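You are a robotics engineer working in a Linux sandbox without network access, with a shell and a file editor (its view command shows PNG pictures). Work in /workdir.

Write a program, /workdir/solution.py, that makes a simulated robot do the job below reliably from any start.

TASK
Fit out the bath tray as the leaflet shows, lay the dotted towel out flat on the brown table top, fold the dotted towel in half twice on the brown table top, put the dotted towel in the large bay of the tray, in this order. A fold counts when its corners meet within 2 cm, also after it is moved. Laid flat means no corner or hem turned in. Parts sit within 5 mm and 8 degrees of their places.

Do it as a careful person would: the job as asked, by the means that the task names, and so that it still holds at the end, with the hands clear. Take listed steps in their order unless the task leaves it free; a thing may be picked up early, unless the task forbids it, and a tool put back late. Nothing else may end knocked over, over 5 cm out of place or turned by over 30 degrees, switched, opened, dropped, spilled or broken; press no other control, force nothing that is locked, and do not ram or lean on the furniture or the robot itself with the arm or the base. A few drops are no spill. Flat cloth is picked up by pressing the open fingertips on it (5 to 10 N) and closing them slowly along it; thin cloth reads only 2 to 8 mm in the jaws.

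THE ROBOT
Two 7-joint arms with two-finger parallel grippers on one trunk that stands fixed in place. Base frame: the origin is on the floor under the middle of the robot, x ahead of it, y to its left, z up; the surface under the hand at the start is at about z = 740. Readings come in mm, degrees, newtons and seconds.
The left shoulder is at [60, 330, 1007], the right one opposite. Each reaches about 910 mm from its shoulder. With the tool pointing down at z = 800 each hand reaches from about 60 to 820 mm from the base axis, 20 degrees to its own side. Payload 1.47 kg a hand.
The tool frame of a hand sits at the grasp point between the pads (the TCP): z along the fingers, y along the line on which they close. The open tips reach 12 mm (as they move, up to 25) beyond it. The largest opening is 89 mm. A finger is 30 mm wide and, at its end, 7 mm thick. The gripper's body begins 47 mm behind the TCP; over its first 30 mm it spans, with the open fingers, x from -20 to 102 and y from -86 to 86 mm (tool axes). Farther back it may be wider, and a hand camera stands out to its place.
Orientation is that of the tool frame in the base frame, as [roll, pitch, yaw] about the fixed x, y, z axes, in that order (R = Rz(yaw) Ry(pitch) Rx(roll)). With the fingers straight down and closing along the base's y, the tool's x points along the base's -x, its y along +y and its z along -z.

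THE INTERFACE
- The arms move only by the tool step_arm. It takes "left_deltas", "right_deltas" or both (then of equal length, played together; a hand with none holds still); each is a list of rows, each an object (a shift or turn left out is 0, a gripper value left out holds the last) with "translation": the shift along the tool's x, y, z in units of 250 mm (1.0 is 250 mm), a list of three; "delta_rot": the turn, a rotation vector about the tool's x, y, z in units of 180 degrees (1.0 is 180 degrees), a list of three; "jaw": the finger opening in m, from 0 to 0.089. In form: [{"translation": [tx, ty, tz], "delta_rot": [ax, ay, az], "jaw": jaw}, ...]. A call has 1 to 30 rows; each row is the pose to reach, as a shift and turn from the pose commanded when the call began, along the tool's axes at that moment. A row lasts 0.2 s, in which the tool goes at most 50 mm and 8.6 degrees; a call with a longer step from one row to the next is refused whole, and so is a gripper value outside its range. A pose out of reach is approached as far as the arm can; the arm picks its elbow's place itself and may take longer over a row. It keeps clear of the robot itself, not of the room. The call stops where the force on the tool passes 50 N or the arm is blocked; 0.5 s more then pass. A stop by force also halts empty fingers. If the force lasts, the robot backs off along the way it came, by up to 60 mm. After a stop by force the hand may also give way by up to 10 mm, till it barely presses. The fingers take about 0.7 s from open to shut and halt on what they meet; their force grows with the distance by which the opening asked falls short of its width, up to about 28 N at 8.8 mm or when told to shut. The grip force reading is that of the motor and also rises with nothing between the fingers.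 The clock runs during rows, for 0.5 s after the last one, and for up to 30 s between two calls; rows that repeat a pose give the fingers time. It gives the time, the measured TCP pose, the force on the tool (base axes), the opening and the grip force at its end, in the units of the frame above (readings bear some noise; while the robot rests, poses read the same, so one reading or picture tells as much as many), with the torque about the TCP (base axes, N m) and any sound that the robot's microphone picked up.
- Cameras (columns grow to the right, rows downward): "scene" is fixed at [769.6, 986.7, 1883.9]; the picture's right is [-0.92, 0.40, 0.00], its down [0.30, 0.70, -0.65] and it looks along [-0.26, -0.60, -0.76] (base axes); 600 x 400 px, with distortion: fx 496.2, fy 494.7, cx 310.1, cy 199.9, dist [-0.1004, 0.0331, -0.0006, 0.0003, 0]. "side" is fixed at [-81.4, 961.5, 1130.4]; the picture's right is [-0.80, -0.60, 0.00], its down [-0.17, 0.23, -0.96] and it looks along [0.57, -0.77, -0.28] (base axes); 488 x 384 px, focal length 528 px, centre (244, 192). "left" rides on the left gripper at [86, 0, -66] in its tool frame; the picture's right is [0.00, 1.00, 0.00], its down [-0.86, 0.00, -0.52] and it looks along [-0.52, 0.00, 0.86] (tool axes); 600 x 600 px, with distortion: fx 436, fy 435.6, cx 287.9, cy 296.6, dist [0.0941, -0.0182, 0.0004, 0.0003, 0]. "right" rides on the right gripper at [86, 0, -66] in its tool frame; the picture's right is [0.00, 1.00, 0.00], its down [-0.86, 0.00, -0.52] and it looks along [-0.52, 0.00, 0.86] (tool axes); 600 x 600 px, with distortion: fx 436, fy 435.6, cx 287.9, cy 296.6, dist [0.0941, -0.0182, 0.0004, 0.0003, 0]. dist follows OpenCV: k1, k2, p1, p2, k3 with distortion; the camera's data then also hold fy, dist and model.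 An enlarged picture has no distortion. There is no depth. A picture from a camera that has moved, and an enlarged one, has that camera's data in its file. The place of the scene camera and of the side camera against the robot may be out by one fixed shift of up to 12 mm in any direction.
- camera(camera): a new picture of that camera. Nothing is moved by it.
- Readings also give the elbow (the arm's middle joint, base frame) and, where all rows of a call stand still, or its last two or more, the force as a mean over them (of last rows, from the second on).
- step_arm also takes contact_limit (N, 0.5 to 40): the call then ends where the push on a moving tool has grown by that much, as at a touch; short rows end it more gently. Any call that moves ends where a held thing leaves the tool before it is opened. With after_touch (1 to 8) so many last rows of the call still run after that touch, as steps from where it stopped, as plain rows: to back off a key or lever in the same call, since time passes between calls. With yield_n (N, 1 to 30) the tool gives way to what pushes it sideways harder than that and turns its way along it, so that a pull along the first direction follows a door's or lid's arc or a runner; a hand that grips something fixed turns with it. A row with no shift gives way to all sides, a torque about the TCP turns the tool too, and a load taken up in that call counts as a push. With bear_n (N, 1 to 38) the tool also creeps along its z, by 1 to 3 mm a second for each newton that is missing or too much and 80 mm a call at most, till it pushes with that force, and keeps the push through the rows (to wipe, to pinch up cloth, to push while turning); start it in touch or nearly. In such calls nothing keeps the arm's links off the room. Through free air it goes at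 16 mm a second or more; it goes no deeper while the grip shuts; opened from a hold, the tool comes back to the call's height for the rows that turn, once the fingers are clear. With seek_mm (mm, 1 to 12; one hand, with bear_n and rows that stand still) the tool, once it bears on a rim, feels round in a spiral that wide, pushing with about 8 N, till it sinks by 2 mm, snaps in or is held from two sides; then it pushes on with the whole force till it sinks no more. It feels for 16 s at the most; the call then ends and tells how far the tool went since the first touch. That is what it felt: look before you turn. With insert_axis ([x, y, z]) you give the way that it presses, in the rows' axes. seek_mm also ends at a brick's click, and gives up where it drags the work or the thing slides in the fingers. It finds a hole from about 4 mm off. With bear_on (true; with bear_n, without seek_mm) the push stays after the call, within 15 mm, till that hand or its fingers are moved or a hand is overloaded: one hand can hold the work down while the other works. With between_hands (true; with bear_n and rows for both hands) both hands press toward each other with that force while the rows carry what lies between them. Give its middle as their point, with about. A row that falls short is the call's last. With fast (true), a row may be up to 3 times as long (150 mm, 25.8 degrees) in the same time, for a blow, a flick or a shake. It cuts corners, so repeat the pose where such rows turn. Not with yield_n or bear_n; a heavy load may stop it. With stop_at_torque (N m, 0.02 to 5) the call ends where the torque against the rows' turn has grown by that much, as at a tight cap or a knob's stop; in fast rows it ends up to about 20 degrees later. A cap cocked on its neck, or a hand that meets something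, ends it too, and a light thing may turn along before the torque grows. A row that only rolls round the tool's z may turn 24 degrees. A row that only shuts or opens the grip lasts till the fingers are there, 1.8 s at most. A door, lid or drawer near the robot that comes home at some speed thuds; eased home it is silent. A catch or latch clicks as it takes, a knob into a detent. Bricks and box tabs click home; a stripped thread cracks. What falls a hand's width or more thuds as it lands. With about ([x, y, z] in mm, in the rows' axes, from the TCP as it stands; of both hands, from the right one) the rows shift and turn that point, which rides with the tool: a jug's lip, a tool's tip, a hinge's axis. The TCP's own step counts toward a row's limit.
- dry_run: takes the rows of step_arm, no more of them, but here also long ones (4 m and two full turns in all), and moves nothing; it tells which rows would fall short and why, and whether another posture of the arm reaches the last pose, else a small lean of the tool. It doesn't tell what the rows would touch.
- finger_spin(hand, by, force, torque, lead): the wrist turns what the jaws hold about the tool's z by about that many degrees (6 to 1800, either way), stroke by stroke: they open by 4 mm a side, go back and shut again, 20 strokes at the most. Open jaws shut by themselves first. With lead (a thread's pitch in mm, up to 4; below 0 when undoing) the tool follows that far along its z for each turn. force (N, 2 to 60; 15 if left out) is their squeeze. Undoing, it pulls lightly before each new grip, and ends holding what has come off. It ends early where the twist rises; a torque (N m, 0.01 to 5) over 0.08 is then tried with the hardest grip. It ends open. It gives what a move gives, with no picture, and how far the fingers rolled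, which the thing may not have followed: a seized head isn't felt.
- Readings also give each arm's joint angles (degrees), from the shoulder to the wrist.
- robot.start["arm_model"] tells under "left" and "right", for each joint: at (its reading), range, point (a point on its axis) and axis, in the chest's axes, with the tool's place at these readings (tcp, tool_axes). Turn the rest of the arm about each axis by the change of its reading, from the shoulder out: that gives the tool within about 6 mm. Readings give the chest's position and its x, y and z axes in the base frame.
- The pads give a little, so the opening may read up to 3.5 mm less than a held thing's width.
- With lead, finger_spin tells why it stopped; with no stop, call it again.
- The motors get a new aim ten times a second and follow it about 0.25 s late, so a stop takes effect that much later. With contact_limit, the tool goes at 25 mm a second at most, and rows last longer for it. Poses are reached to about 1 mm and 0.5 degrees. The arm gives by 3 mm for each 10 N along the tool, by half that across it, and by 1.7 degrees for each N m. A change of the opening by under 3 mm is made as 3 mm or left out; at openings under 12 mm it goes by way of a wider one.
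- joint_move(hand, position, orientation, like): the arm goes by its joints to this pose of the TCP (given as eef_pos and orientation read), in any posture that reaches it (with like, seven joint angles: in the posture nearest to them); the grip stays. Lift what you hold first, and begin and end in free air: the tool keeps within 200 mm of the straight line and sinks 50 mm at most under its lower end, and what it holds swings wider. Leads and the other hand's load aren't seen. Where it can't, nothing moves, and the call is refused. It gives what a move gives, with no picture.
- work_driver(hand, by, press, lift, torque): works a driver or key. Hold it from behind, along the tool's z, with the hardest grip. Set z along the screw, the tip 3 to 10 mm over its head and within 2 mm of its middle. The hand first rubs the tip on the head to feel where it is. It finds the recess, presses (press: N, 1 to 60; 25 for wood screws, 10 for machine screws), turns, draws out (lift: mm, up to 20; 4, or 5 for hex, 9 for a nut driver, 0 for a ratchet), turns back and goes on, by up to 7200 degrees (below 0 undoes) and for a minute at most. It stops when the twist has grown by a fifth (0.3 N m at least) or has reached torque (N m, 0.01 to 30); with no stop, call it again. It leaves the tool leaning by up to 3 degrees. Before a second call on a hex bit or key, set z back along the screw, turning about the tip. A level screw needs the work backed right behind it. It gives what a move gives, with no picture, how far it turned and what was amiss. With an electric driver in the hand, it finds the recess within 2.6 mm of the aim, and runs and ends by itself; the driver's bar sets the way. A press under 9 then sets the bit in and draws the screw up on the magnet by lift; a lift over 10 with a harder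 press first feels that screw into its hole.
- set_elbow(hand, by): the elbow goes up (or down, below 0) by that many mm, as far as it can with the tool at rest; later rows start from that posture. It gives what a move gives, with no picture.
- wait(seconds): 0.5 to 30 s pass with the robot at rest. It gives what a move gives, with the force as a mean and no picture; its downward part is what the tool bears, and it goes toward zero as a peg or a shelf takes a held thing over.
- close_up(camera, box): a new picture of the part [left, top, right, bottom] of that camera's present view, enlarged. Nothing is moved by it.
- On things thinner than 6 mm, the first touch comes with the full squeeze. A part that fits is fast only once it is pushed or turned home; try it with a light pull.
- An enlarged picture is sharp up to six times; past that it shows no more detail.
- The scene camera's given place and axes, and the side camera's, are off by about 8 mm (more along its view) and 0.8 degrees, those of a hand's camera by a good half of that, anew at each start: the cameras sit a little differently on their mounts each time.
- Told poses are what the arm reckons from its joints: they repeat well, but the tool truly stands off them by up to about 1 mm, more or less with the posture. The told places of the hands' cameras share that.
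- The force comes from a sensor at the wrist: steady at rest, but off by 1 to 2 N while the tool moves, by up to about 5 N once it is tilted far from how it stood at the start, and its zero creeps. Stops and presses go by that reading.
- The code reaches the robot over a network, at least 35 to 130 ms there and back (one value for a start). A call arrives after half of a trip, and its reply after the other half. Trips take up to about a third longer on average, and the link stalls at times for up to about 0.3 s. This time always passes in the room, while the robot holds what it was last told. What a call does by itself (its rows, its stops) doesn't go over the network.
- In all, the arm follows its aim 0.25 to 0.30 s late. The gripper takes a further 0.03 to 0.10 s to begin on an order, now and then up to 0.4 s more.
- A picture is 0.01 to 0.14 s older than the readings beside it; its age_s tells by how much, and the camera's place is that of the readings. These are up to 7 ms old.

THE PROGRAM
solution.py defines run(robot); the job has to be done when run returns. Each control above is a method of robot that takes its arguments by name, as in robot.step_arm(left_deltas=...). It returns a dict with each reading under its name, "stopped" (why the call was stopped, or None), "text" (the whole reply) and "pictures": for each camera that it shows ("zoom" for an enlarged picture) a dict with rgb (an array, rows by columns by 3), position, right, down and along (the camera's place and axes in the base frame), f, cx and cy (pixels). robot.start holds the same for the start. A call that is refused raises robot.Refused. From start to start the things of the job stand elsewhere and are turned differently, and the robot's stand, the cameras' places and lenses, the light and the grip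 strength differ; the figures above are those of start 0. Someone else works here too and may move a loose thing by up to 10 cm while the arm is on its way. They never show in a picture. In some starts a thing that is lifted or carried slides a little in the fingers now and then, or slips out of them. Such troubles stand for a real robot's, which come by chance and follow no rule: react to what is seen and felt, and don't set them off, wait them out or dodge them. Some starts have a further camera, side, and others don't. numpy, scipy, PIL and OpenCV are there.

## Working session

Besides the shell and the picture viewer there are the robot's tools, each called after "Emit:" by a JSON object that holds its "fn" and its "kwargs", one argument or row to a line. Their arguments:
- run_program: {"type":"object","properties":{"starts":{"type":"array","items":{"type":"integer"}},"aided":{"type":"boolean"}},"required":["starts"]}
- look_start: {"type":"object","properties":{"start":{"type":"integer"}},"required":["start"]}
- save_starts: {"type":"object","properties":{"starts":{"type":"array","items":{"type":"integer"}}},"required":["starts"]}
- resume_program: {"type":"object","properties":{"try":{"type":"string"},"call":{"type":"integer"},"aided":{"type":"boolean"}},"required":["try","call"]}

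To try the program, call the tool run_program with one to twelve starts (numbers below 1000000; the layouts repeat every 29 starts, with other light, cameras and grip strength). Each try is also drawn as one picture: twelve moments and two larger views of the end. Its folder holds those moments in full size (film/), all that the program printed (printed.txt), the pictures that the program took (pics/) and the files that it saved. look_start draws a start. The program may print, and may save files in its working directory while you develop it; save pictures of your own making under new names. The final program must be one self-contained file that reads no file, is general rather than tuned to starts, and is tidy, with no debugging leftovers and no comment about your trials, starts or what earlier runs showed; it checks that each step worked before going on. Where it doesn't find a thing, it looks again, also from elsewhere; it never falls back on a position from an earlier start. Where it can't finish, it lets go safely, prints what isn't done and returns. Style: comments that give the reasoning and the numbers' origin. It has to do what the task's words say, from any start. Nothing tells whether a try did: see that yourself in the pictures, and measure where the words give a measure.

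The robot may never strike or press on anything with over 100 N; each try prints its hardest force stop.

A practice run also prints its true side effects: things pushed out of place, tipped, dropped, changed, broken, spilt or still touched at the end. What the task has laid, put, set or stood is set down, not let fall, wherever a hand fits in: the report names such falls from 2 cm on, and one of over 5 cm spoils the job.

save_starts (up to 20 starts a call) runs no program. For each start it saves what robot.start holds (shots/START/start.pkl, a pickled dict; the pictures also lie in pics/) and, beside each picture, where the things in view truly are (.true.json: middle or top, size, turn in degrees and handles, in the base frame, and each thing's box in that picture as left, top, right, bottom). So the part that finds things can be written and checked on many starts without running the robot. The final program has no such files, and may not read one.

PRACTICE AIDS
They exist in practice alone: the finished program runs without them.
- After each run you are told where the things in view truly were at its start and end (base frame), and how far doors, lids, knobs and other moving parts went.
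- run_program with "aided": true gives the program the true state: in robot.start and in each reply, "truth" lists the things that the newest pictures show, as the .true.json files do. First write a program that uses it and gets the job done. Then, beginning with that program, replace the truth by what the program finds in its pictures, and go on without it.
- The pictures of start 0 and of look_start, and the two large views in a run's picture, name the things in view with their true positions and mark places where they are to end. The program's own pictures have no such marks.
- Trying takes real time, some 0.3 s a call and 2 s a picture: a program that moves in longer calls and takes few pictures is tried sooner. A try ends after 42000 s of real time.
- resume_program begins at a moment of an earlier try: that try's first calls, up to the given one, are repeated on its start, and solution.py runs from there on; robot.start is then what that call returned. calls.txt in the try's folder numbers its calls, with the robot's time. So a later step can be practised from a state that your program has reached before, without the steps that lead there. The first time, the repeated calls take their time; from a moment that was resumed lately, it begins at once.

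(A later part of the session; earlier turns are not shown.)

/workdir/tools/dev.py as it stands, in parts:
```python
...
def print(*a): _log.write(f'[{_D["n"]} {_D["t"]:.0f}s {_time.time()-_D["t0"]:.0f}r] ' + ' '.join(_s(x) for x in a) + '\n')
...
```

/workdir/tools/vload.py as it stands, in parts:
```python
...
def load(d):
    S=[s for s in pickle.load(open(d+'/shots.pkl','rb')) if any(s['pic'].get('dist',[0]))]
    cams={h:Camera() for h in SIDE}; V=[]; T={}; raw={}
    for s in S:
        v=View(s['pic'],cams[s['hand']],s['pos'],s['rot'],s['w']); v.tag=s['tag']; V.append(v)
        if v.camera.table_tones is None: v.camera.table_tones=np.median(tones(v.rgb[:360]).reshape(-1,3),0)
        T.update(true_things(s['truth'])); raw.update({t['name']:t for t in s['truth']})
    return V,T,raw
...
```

View /tmp/v/a.png

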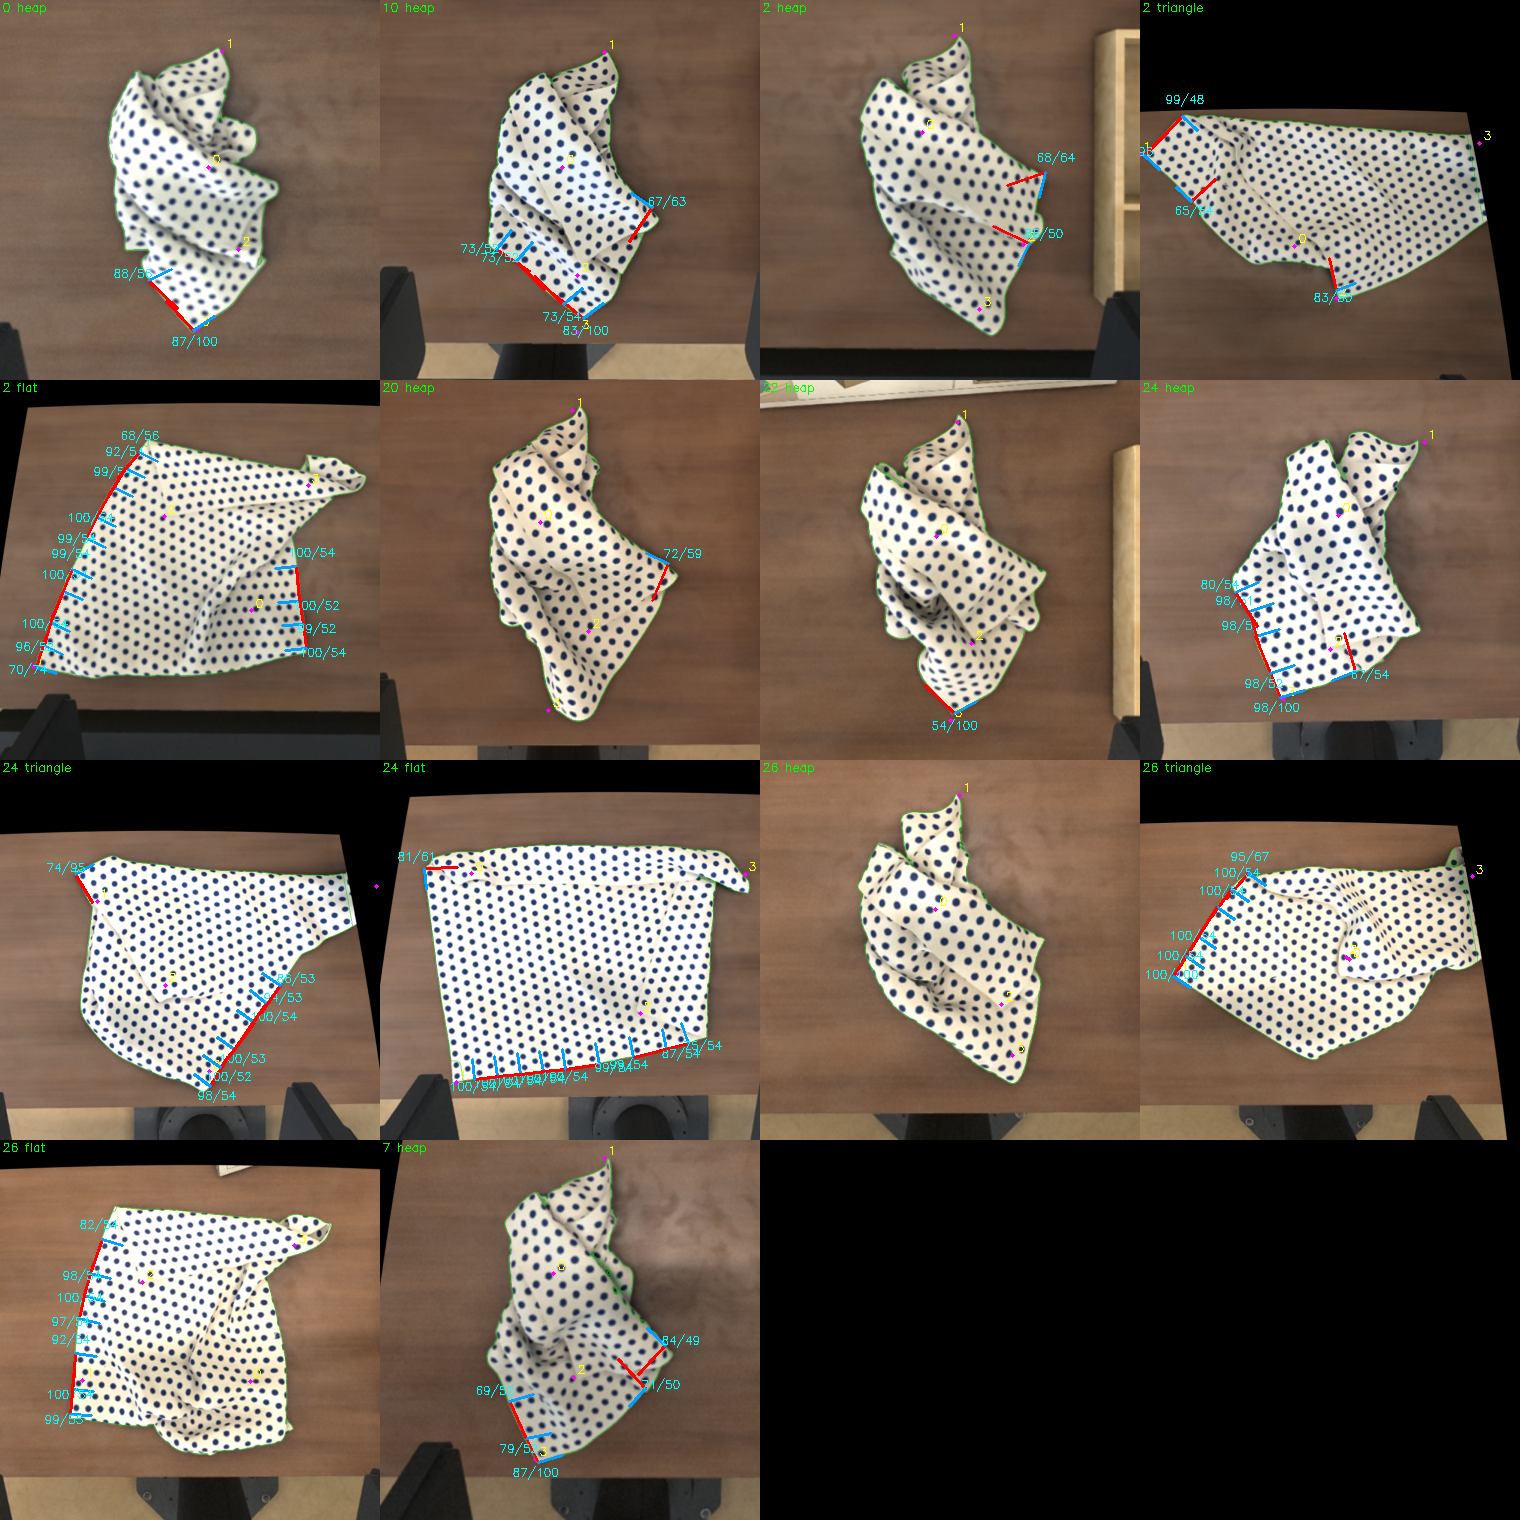

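```bash
cd /workdir; cat > /tmp/a.py <<'E'
import pickle,numpy as np
L=pickle.load(open('tools/layouts.pkl','rb'))
print(type(L), (list(L.keys())[:3] if isinstance(L,dict) else len(L)))
l=L[0]; print({k:(v if not isinstance(v,dict) else {a:b for a,b in v.items() if a in('centre','yaw','size')}) for k,v in l.items()})
E
python3 /tmp/a.py; cat src/f_parts.py src/z_run.py
```

```text
<class 'dict'> [0, 1, 2]
{'bottle stand': {'centre': [387.0, 312.0, 765.0], 'size': [52.0, 149.0, 50.0], 'yaw': 120.0}, 'small shampoo bottle': {'centre': [572.0, 503.0, 785.0], 'size': [32.0, 32.0, 90.0], 'yaw': -98.0}, 'small conditioner bottle': {'centre': [422.0, 605.0, 785.0], 'size': [32.0, 32.0, 90.0], 'yaw': 71.0}, 'small body wash bottle': {'centre': [437.0, 496.0, 785.0], 'size': [32.0, 32.0, 90.0], 'yaw': 69.0}, 'blue soap dish': {'centre': [529.0, 281.0, 765.0], 'size': [52.0, 87.0, 50.0], 'yaw': 45.0}, 'yuzu soap': {'centre': [503.0, 422.0, 753.0], 'size': [38.0, 63.0, 26.0], 'yaw': 2.0}, 'dotted towel': {'centre': [505.0, 148.0, 762.0]}, 'brown table top': {'size': [1290.0, 690.0], 'yaw': -90.0}, 'large bay of the tray': {'size': [208.0, 243.0], 'yaw': -90.0}, 'leaflet': {'centre': [765.0, -68.0, 873.0], 'size': [420.0, 193.0, 265.0], 'yaw': -94.0}, 'cypress bath tray': {'centre': [475.0, -250.0, 761.0], 'size': [286.0, 261.0, 42.0], 'yaw': -90.0}}


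# ---------------------------------------------------------------------------------------------
# Fitting out the tray
# ---------------------------------------------------------------------------------------------

# The leaflet's steps in its order: the part, what it goes into, where its middle then is in
# that thing's axes, and how deep it goes in.
LEAFLET_STEPS = ((STAND, TRAY, (47.1, 108, 10), 36),
                 (GREEN, STAND, (-HOLE_PITCH, 0, 20), 50),
                 (PLAIN, STAND, (0, 0, 20), 50),
                 (ORANGE, STAND, (HOLE_PITCH, 0, 20), 50),
                 (DISH, TRAY, (-78.4, 108, 10), 36),
                 (SOAP, DISH, (0, 0, 30), 8))

# How far below a part's top the fingertips go. It leaves some 22 mm of pad for a part that
# slides; the price is that the part sinks the last 2 to 10 mm into its seat by itself.
GRIP_DEPTH = {STAND: 23, DISH: 23, SOAP: 21, GREEN: 48, PLAIN: 48, ORANGE: 48}
HELD = (1, 1, 4, 0.3, 1.5, 0.5)         # how far a part may be from where the jaws took it
LOOSE = (5, 5, 8, 4, 4, 4)              # lets a part that sits badly show it


def carried(hand, grasp, part, goal):
    """The pose at which a part, taken with this grasp, stands at the goal."""
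    spin = goal.axes @ part.axes.T
    place = goal.centre + spin @ (grasp[:3] - part.centre)
    return in_range(hand, pose_from(place, spin @ tool_axes(grasp), 0))


def backed_off(pose, distance):
    return shifted(pose, -distance * tool_axes(pose)[:, 2])


def hover_over(grasp):
    """Above the grasp, with the open fingertips higher than any part."""
    pose = backed_off(grasp, 45)
    return lifted_to(pose, max(pose[2], TABLE + 135))


class Fitter:
    """Puts the six parts into the tray.

    Only the right hand reaches the tray and mostly only the left one the parts, so the left
    hand sets each part down where the right one can take it.
    """

    def __init__(self, cell):
        self.cell = cell

    # Planning ----------------------------------------------------------------------------------

    def awkwardness(self, hand, pose, shape, points):
        """A cost for having the open hand round a part at this pose; infinite if it cannot be."""
        if not (reachable(hand, pose) and reachable(hand, shifted(hover_over(pose), 70 * UP))):
            return np.inf
        opening = shape.size[1] + 14
        gap = min(clearance(pose, opening, points), clearance(hover_over(pose), OPEN, points),
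                  clearance(pose, opening, self.cell.leaflet) - 10)
        on_cloth = clearance(pose, opening, self.cell.heap) < 3
        return np.inf if gap < 2 else (3 * max(14 - gap, 0) + 25 * on_cloth
                                       + 0.08 * abs(wrist_roll(hand, pose)))

    def grasps(self, hand, part, may_lean):
        """Costs and poses for taking an upright part across its width, cheapest first."""
        shape = part.shape
        points = self.cell.obstacles(shape)
        headings = part.yaw + np.arange(0, 360, shape.period or 15)
        pitches = (0, 12, -12, 24, -24, 36, -36) if may_lean else [0]
        rolls = (0, 8, -8, 16, -16, 24, -24) if may_lean and shape.period else [0]
        offsets = (0, 24, -24) if shape is STAND else [0]
        found = []
        for heading, pitch, roll, offset in grid(headings, pitches, rolls, offsets):
            axes = turn(UP * heading) @ turn([roll, 0, 0]) @ tool_axes([0, 0, 0, 0, pitch, 0])
            pad = part.world([offset, 0, shape.size[2] / 2 - GRIP_DEPTH[shape] + 6])
            if shape in (STAND, DISH) and may_lean:
                pad[2] -= 8         # room to spare on the table, for the higher of two tilted pads
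            place = pad - axes[:, 2] * (tip_length(shape.size[1]) - 6)
            pose = in_range(hand, pose_from(place, axes, 0))
            cost = self.awkwardness(hand, pose, shape, points)
            if cost < np.inf:
                found.append((cost + abs(pitch) + 2 * abs(roll) + abs(offset) / 2, pose))
        return sorted(found, key=lambda pair: pair[0])[:12]

    def cheapest(self, hand, grasps, part, goals, points):
        """The best pair of a grasp and one of these goals, or None."""
        best = (np.inf, None)
        for (cost, grasp), goal in itertools.product(grasps, goals):
            if cost < best[0]:
                put = carried(hand, grasp, part, goal)
                cost += self.awkwardness(hand, put, part.shape, points)
                best = min(best, (cost, (grasp, goal)), key=lambda pair: pair[0])
        return best[1]

    def plan_fitting(self, part, seat, base):
        goals = [seat.moved(0, UP * spin) for spin in range(0, 360, part.shape.period or 15)]
        points = self.cell.obstacles(part.shape, base, TRAY)
        return self.cheapest('right', self.grasps('right', part, False)[:4], part, goals, points)

    def free_places(self, shape, *hands):
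        """Ways to stand a part on bare table within reach of these hands, roomiest first."""
        cell = self.cell
        points = np.vstack([cell.obstacles(shape), cell.heap])
        tree = cKDTree(points[:, :2])
        spots = grid(np.arange(max(cell.table_edge + 45, 300), 720, 15), np.arange(-240, 600, 15))
        for hand in hands:
            spots = spots[norm(spots - shoulder(hand)[:2]) < 670]
        room = np.minimum(tree.query(spots)[0], spots[:, 0] - cell.table_edge + 10)
        merit = np.minimum(room, 115) - 0.04 * norm(spots - cell.things[TRAY].centre[:2])
        for spot in spots[np.argsort(-merit)[:60]]:
            for yaw in sorted(range(-150, 181, 30), key=abs):
                place = Thing.on_table(shape, spot, turn(UP * yaw))
                outline = place.skin[:, :2]
                if tree.query(outline)[0].min() > 14 and outline[:, 0].min() > cell.table_edge + 15:
                    yield place

    def plan_hand_over(self, part, seat, base):
        points = self.cell.obstacles(part.shape)
        for hand in SIDE:
            grasps = self.grasps(hand, part, True)
            for place in self.free_places(part.shape, hand, 'right') if grasps else ():
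                plan = self.cheapest(hand, grasps, part, [place], points)
                if plan and self.plan_fitting(place, seat, base):
                    return hand, *plan
        raise Trouble(f'no hand can take the {part.shape.name} where it stands')

    # Handling ----------------------------------------------------------------------------------

    def pick(self, hand, part, grasp):
        """Look once more from just above, then take the part and lift it."""
        cell, shape = self.cell, part.shape
        cell.park(OTHER[hand])
        cell.travel(hand, hover_over(grasp), OPEN)
        if not cell.recheck(cell.look(hand), shape):
            del cell.things[shape]
            raise Trouble(f'the {shape.name} is no longer where it was')
        seen = cell.things[shape]
        if norm(seen.skin - part.skin).max() > 10:
            raise Trouble(f'the {shape.name} has moved')
        grasp, width = carried(hand, grasp, part, seen), shape.size[1]
        points = np.vstack([cell.obstacles(shape), cell.heap])
        opening = next((width + spare for spare in (30, 22) if
                        clearance(grasp, width + spare, points) > 4), width + 14)
        cell.grip(opening, hand)
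        cell.move({hand: backed_off(grasp, GRIP_DEPTH[shape] + 18)})
        if cell.glide({hand: grasp}, step=5, contact_limit=8):
            raise Trouble(f'the fingers met something on their way round the {shape.name}')
        cell.grip(0, hand)
        if not -5 < cell.opening(hand) - width < 9:
            raise Trouble(f'the jaws did not close on the {shape.name}')
        self.note_grip(hand, cell.things.pop(shape))
        cell.move({hand: shifted(cell.pose(hand), 25 * UP)})

    def note_grip(self, hand, part):
        """The jaws centre a part between them, and square a flat-sided one to themselves."""
        axes = self.cell.axes(hand)
        if part.shape.period:
            part = part.moved(0, UP * wrap(angle_of(axes[:, 1]) - part.yaw, 90))
        centre = (part.centre - self.cell.place(hand)) @ axes
        if abs(axes[2, 1]) < 0.05:
            centre[1] = 0
        self.cell.loads[hand] = Thing(part.shape, centre, axes.T @ part.axes)

    def lower(self, hand, put, step):
        """Lower the load toward `put` till it bears; gives how far above `put` it stopped.

        A stop acts a good row late, and each millimetre too far presses with 3 N.
        """
        heights = np.arange(0, self.cell.place(hand)[2] - put[2] - step / 2, step)[::-1]
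        path = [shifted(put, height * UP) for height in heights]
        self.cell.play({hand: path}, [None] * len(path), contact_limit=5)
        return self.cell.place(hand)[2] - put[2]

    def let_go(self, hand, part):
        """Open a little, rise along the fingers, and note where the part should now be."""
        cell = self.cell
        if cell.opening(hand) < 8:
            raise Trouble(f'the {part.shape.name} slipped out')
        cell.grip(min(cell.opening(hand) + 16, OPEN), hand)
        del cell.loads[hand]
        cell.things[part.shape] = part
        pose = cell.pose(hand)
        cell.move({hand: [backed_off(pose, 45), hover_over(pose)]}, step=25)

    def set_down(self, hand, place):
        cell = self.cell
        put = carried(hand, cell.pose(hand), cell.load_at(hand, cell.pose(hand)), place)
        cell.travel(hand, shifted(put, 25 * UP))
        self.lower(hand, shifted(put, -2 * UP), 2.5)
        self.let_go(hand, place)

    def sight_seat(self, seat, base):
        """Measure the seat and the held part in one picture, so that the camera's error cancels.

        The picture is taken from over the large bay, as the part would hide its seat. Only the
        stand can be measured in the jaws: the other parts are glossy and mirror the tray.
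        """
        cell = self.cell
        holder = cell.things[base]
        put = carried('right', cell.pose('right'), cell.load_at('right', cell.pose('right')), seat)
        cell.travel('right', shifted(put, cell.things[TRAY].axes @ [-10, -65, seat.sunk + 30]))
        view, part = cell.look('right'), cell.load_at('right', cell.pose('right'))
        if part.shape is STAND:
            slid = best_of(confirm(view, part.moved(-slide * UP), 2, freedom=HELD)
                           for slide in (0, 4, 8, 12, 16))
            part = slid if is_sure(slid, 1.5) else part
        seen = confirm(view, holder, 5, cell.covers(base), least=0.1)
        if not is_sure(seen):
            raise Trouble(f'the {base.name} is no longer where it was')
        return part, seat.riding(holder, seen)

    def insert(self, seat, base):
        """Put the right hand's part into its seat, which leaves under 1 mm of play a side."""
        cell = self.cell
        part, seat = self.sight_seat(seat, base)
        put = carried('right', cell.pose('right'), part, seat)
        mouth = put[2] + seat.sunk
        tips_clear = cell.things[base].skin[:, 2].max() + tip_length(cell.opening('right')) + 1
        put = lifted_to(put, max(put[2] - 1, tips_clear))
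        cell.move({'right': lifted_to(put, mouth + 18)})
        # A part that has slid in the jaws reaches the bottom early, by 12 mm at the most.
        deep_enough = min(12, mouth - put[2] - 2)
        if self.lower('right', put, 2.5) > deep_enough:
            cell.call('step_arm', right_deltas=[{}] * 3, bear_n=4, seek_mm=4)
            if self.lower('right', put, 2.5) > 12:
                raise Trouble(f'the {part.shape.name} does not go in')
        self.let_go('right', seat)

    # The steps ---------------------------------------------------------------------------------

    def seat(self, shape, base, place, depth):
        holder = self.cell.things[base]
        return Thing(shape, holder.world(place), holder.axes, depth)

    def view_tray(self):
        """A fresh picture of the narrow bays; feeling a part in may have shifted the tray."""
        cell = self.cell
        for distance in (210, 380):
            view = cell.look_at('right', cell.things[TRAY].world([-25, 95, 35]), distance, 180)
            if cell.recheck(view, TRAY):
                return view
        raise Trouble('the tray is no longer where it was')

    def is_seated(self, step):
        """Judge from a fresh picture; the task allows 5 mm and 8 degrees."""
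        cell, shape = self.cell, step[0]
        view, seat = self.view_tray(), self.seat(*step)
        part = confirm(view, seat, 8, cell.covers(shape), LOOSE)
        if not cell.recheck(view, shape):
            del cell.things[shape]
        return (is_sure(part, 0.7) and norm(part.centre - seat.centre) < 4.5
                and part.axes[2, 2] > np.cos(np.radians(5)))

    def find(self, shape):
        cell = self.cell
        for lookouts, hand in itertools.product((LOOKOUTS, MORE_LOOKOUTS), SIDE):
            cell.park(OTHER[hand])
            views = [cell.look_from(hand, *lookout) for lookout in lookouts[hand]]
            if cell.spot(views, shape, UPRIGHT):
                return
        raise Trouble(f'the {shape.name} was not found')

    def advance(self, step):
        """Do the next thing for this step's part; tells if it is now in its seat."""
        shape, base = step[:2]
        if shape not in self.cell.things:
            self.find(shape)
        part, seat = self.cell.things[shape], self.seat(*step)
        plan = self.plan_fitting(part, seat, base)
        if plan:
            self.pick('right', part, plan[0])
            self.insert(plan[1], base)
            return self.is_seated(step)
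        hand, grasp, spot = self.plan_hand_over(part, seat, base)
        self.pick(hand, part, grasp)
        self.set_down(hand, spot)
        return False

    def recover(self):
        """Empty the hands and lift them clear."""
        cell = self.cell
        for hand in SIDE:
            if hand in cell.loads and cell.opening(hand) > 8:
                self.set_down(hand, next(self.free_places(cell.loads[hand].shape, hand)))
            cell.loads.pop(hand, None)
            if cell.place(hand)[2] < TABLE + 130:
                cell.grip(min(cell.opening(hand) + 14, OPEN), hand)
                cell.glide({hand: hover_over(cell.pose(hand))})

    def fit_out(self):
        for step in LEAFLET_STEPS:
            for _ in range(6):
                try:
                    if self.advance(step):
                        break
                except Trouble as trouble:
                    print(f'Trying again: {trouble}.')
                    self.recover()
            else:
                raise Trouble(f'the {step[0].name} is not in its place')


def run(robot):
    cell = Cell(robot)
    try:
        cell.survey()
        Fitter(cell).fit_out()
    except Trouble as trouble:
        print(f'Not done: {trouble}.')
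```

```bash
cd /workdir; cat > /tmp/a.py <<'E'
import pickle,numpy as np
L=pickle.load(open('tools/layouts.pkl','rb'))
for k in range(29):
    l=L[k]; t=np.array(l['cypress bath tray']['centre']); e=t[0]-180; ty=t[1]+143
    f=l['leaflet']; a=np.radians(f['yaw']+90); b=np.array([np.cos(a),np.sin(a)]); s=np.array([-b[1],b[0]]); foot=np.array(f['centre'][:2])-96*b
    print(k,'edge',e,'ty',ty,'foot R',(foot-210*s-[e,ty]).round(),'L',(foot+210*s-[e,ty]).round(),'towel',(np.array(l['dotted towel']['centre'][:2])-[e,ty]))
E
python3 /tmp/a.py; ls runs/010_start24/pics | head -30 | tr '\n' ' '
```

```text
0 edge 295.0 ty -107.0 foot R [ 360. -164.] L [389. 255.] towel [210. 255.]
000_left.json 000_left.png 000_right.json 000_right.png 000_scene.json 000_scene.png 000_side.json 000_side.png 005_left.json 005_left.png 006_right.json 006_right.png 008_left.json 008_left.png 010_right.json 010_right.png 035_left.json 035_left.png 044_right.json 044_right.png 050_left.json 050_left.png 056_left.json 056_left.png 060_scene.json 060_scene.png 066_left.json 066_left.png 073_left.json 073_left.png Traceback (most recent call last):
  File "/tmp/a.py", line 5, in <module>
    f=l['leaflet']; a=np.radians(f['yaw']+90); b=np.array([np.cos(a),np.sin(a)]); s=np.array([-b[1],b[0]]); foot=np.array(f['centre'][:2])-96*b
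      ~^^^^^^^^^^^
KeyError: 'leaflet'
```

```bash
cd /workdir; sed -i "s/^    l=L\[k\];/    l=L[k]\n    if not all(n in l for n in ('leaflet','cypress bath tray','dotted towel')): continue\n    pass;/" /tmp/a.py; python3 /tmp/a.py
```

```text
0 edge 295.0 ty -107.0 foot R [ 360. -164.] L [389. 255.] towel [210. 255.]
2 edge 195.0 ty -107.0 foot R [437.  -9.] L [415. 411.] towel [184. 159.]
7 edge 395.0 ty -257.0 foot R [ 427. -147.] L [390. 272.] towel [184. 286.]
9 edge 395.0 ty -157.0 foot R [ 327. -175.] L [364. 244.] towel [209. 267.]
10 edge 245.0 ty -257.0 foot R [383. -88.] L [361. 332.] towel [184. 211.]
16 edge 245.0 ty -157.0 foot R [ 404. -156.] L [331. 257.] towel [206. 172.]
20 edge 345.0 ty -207.0 foot R [ 399. -129.] L [457. 287.] towel [203. 212.]
26 edge 295.0 ty -207.0 foot R [ 483. -176.] L [353. 223.] towel [182. 211.]
```

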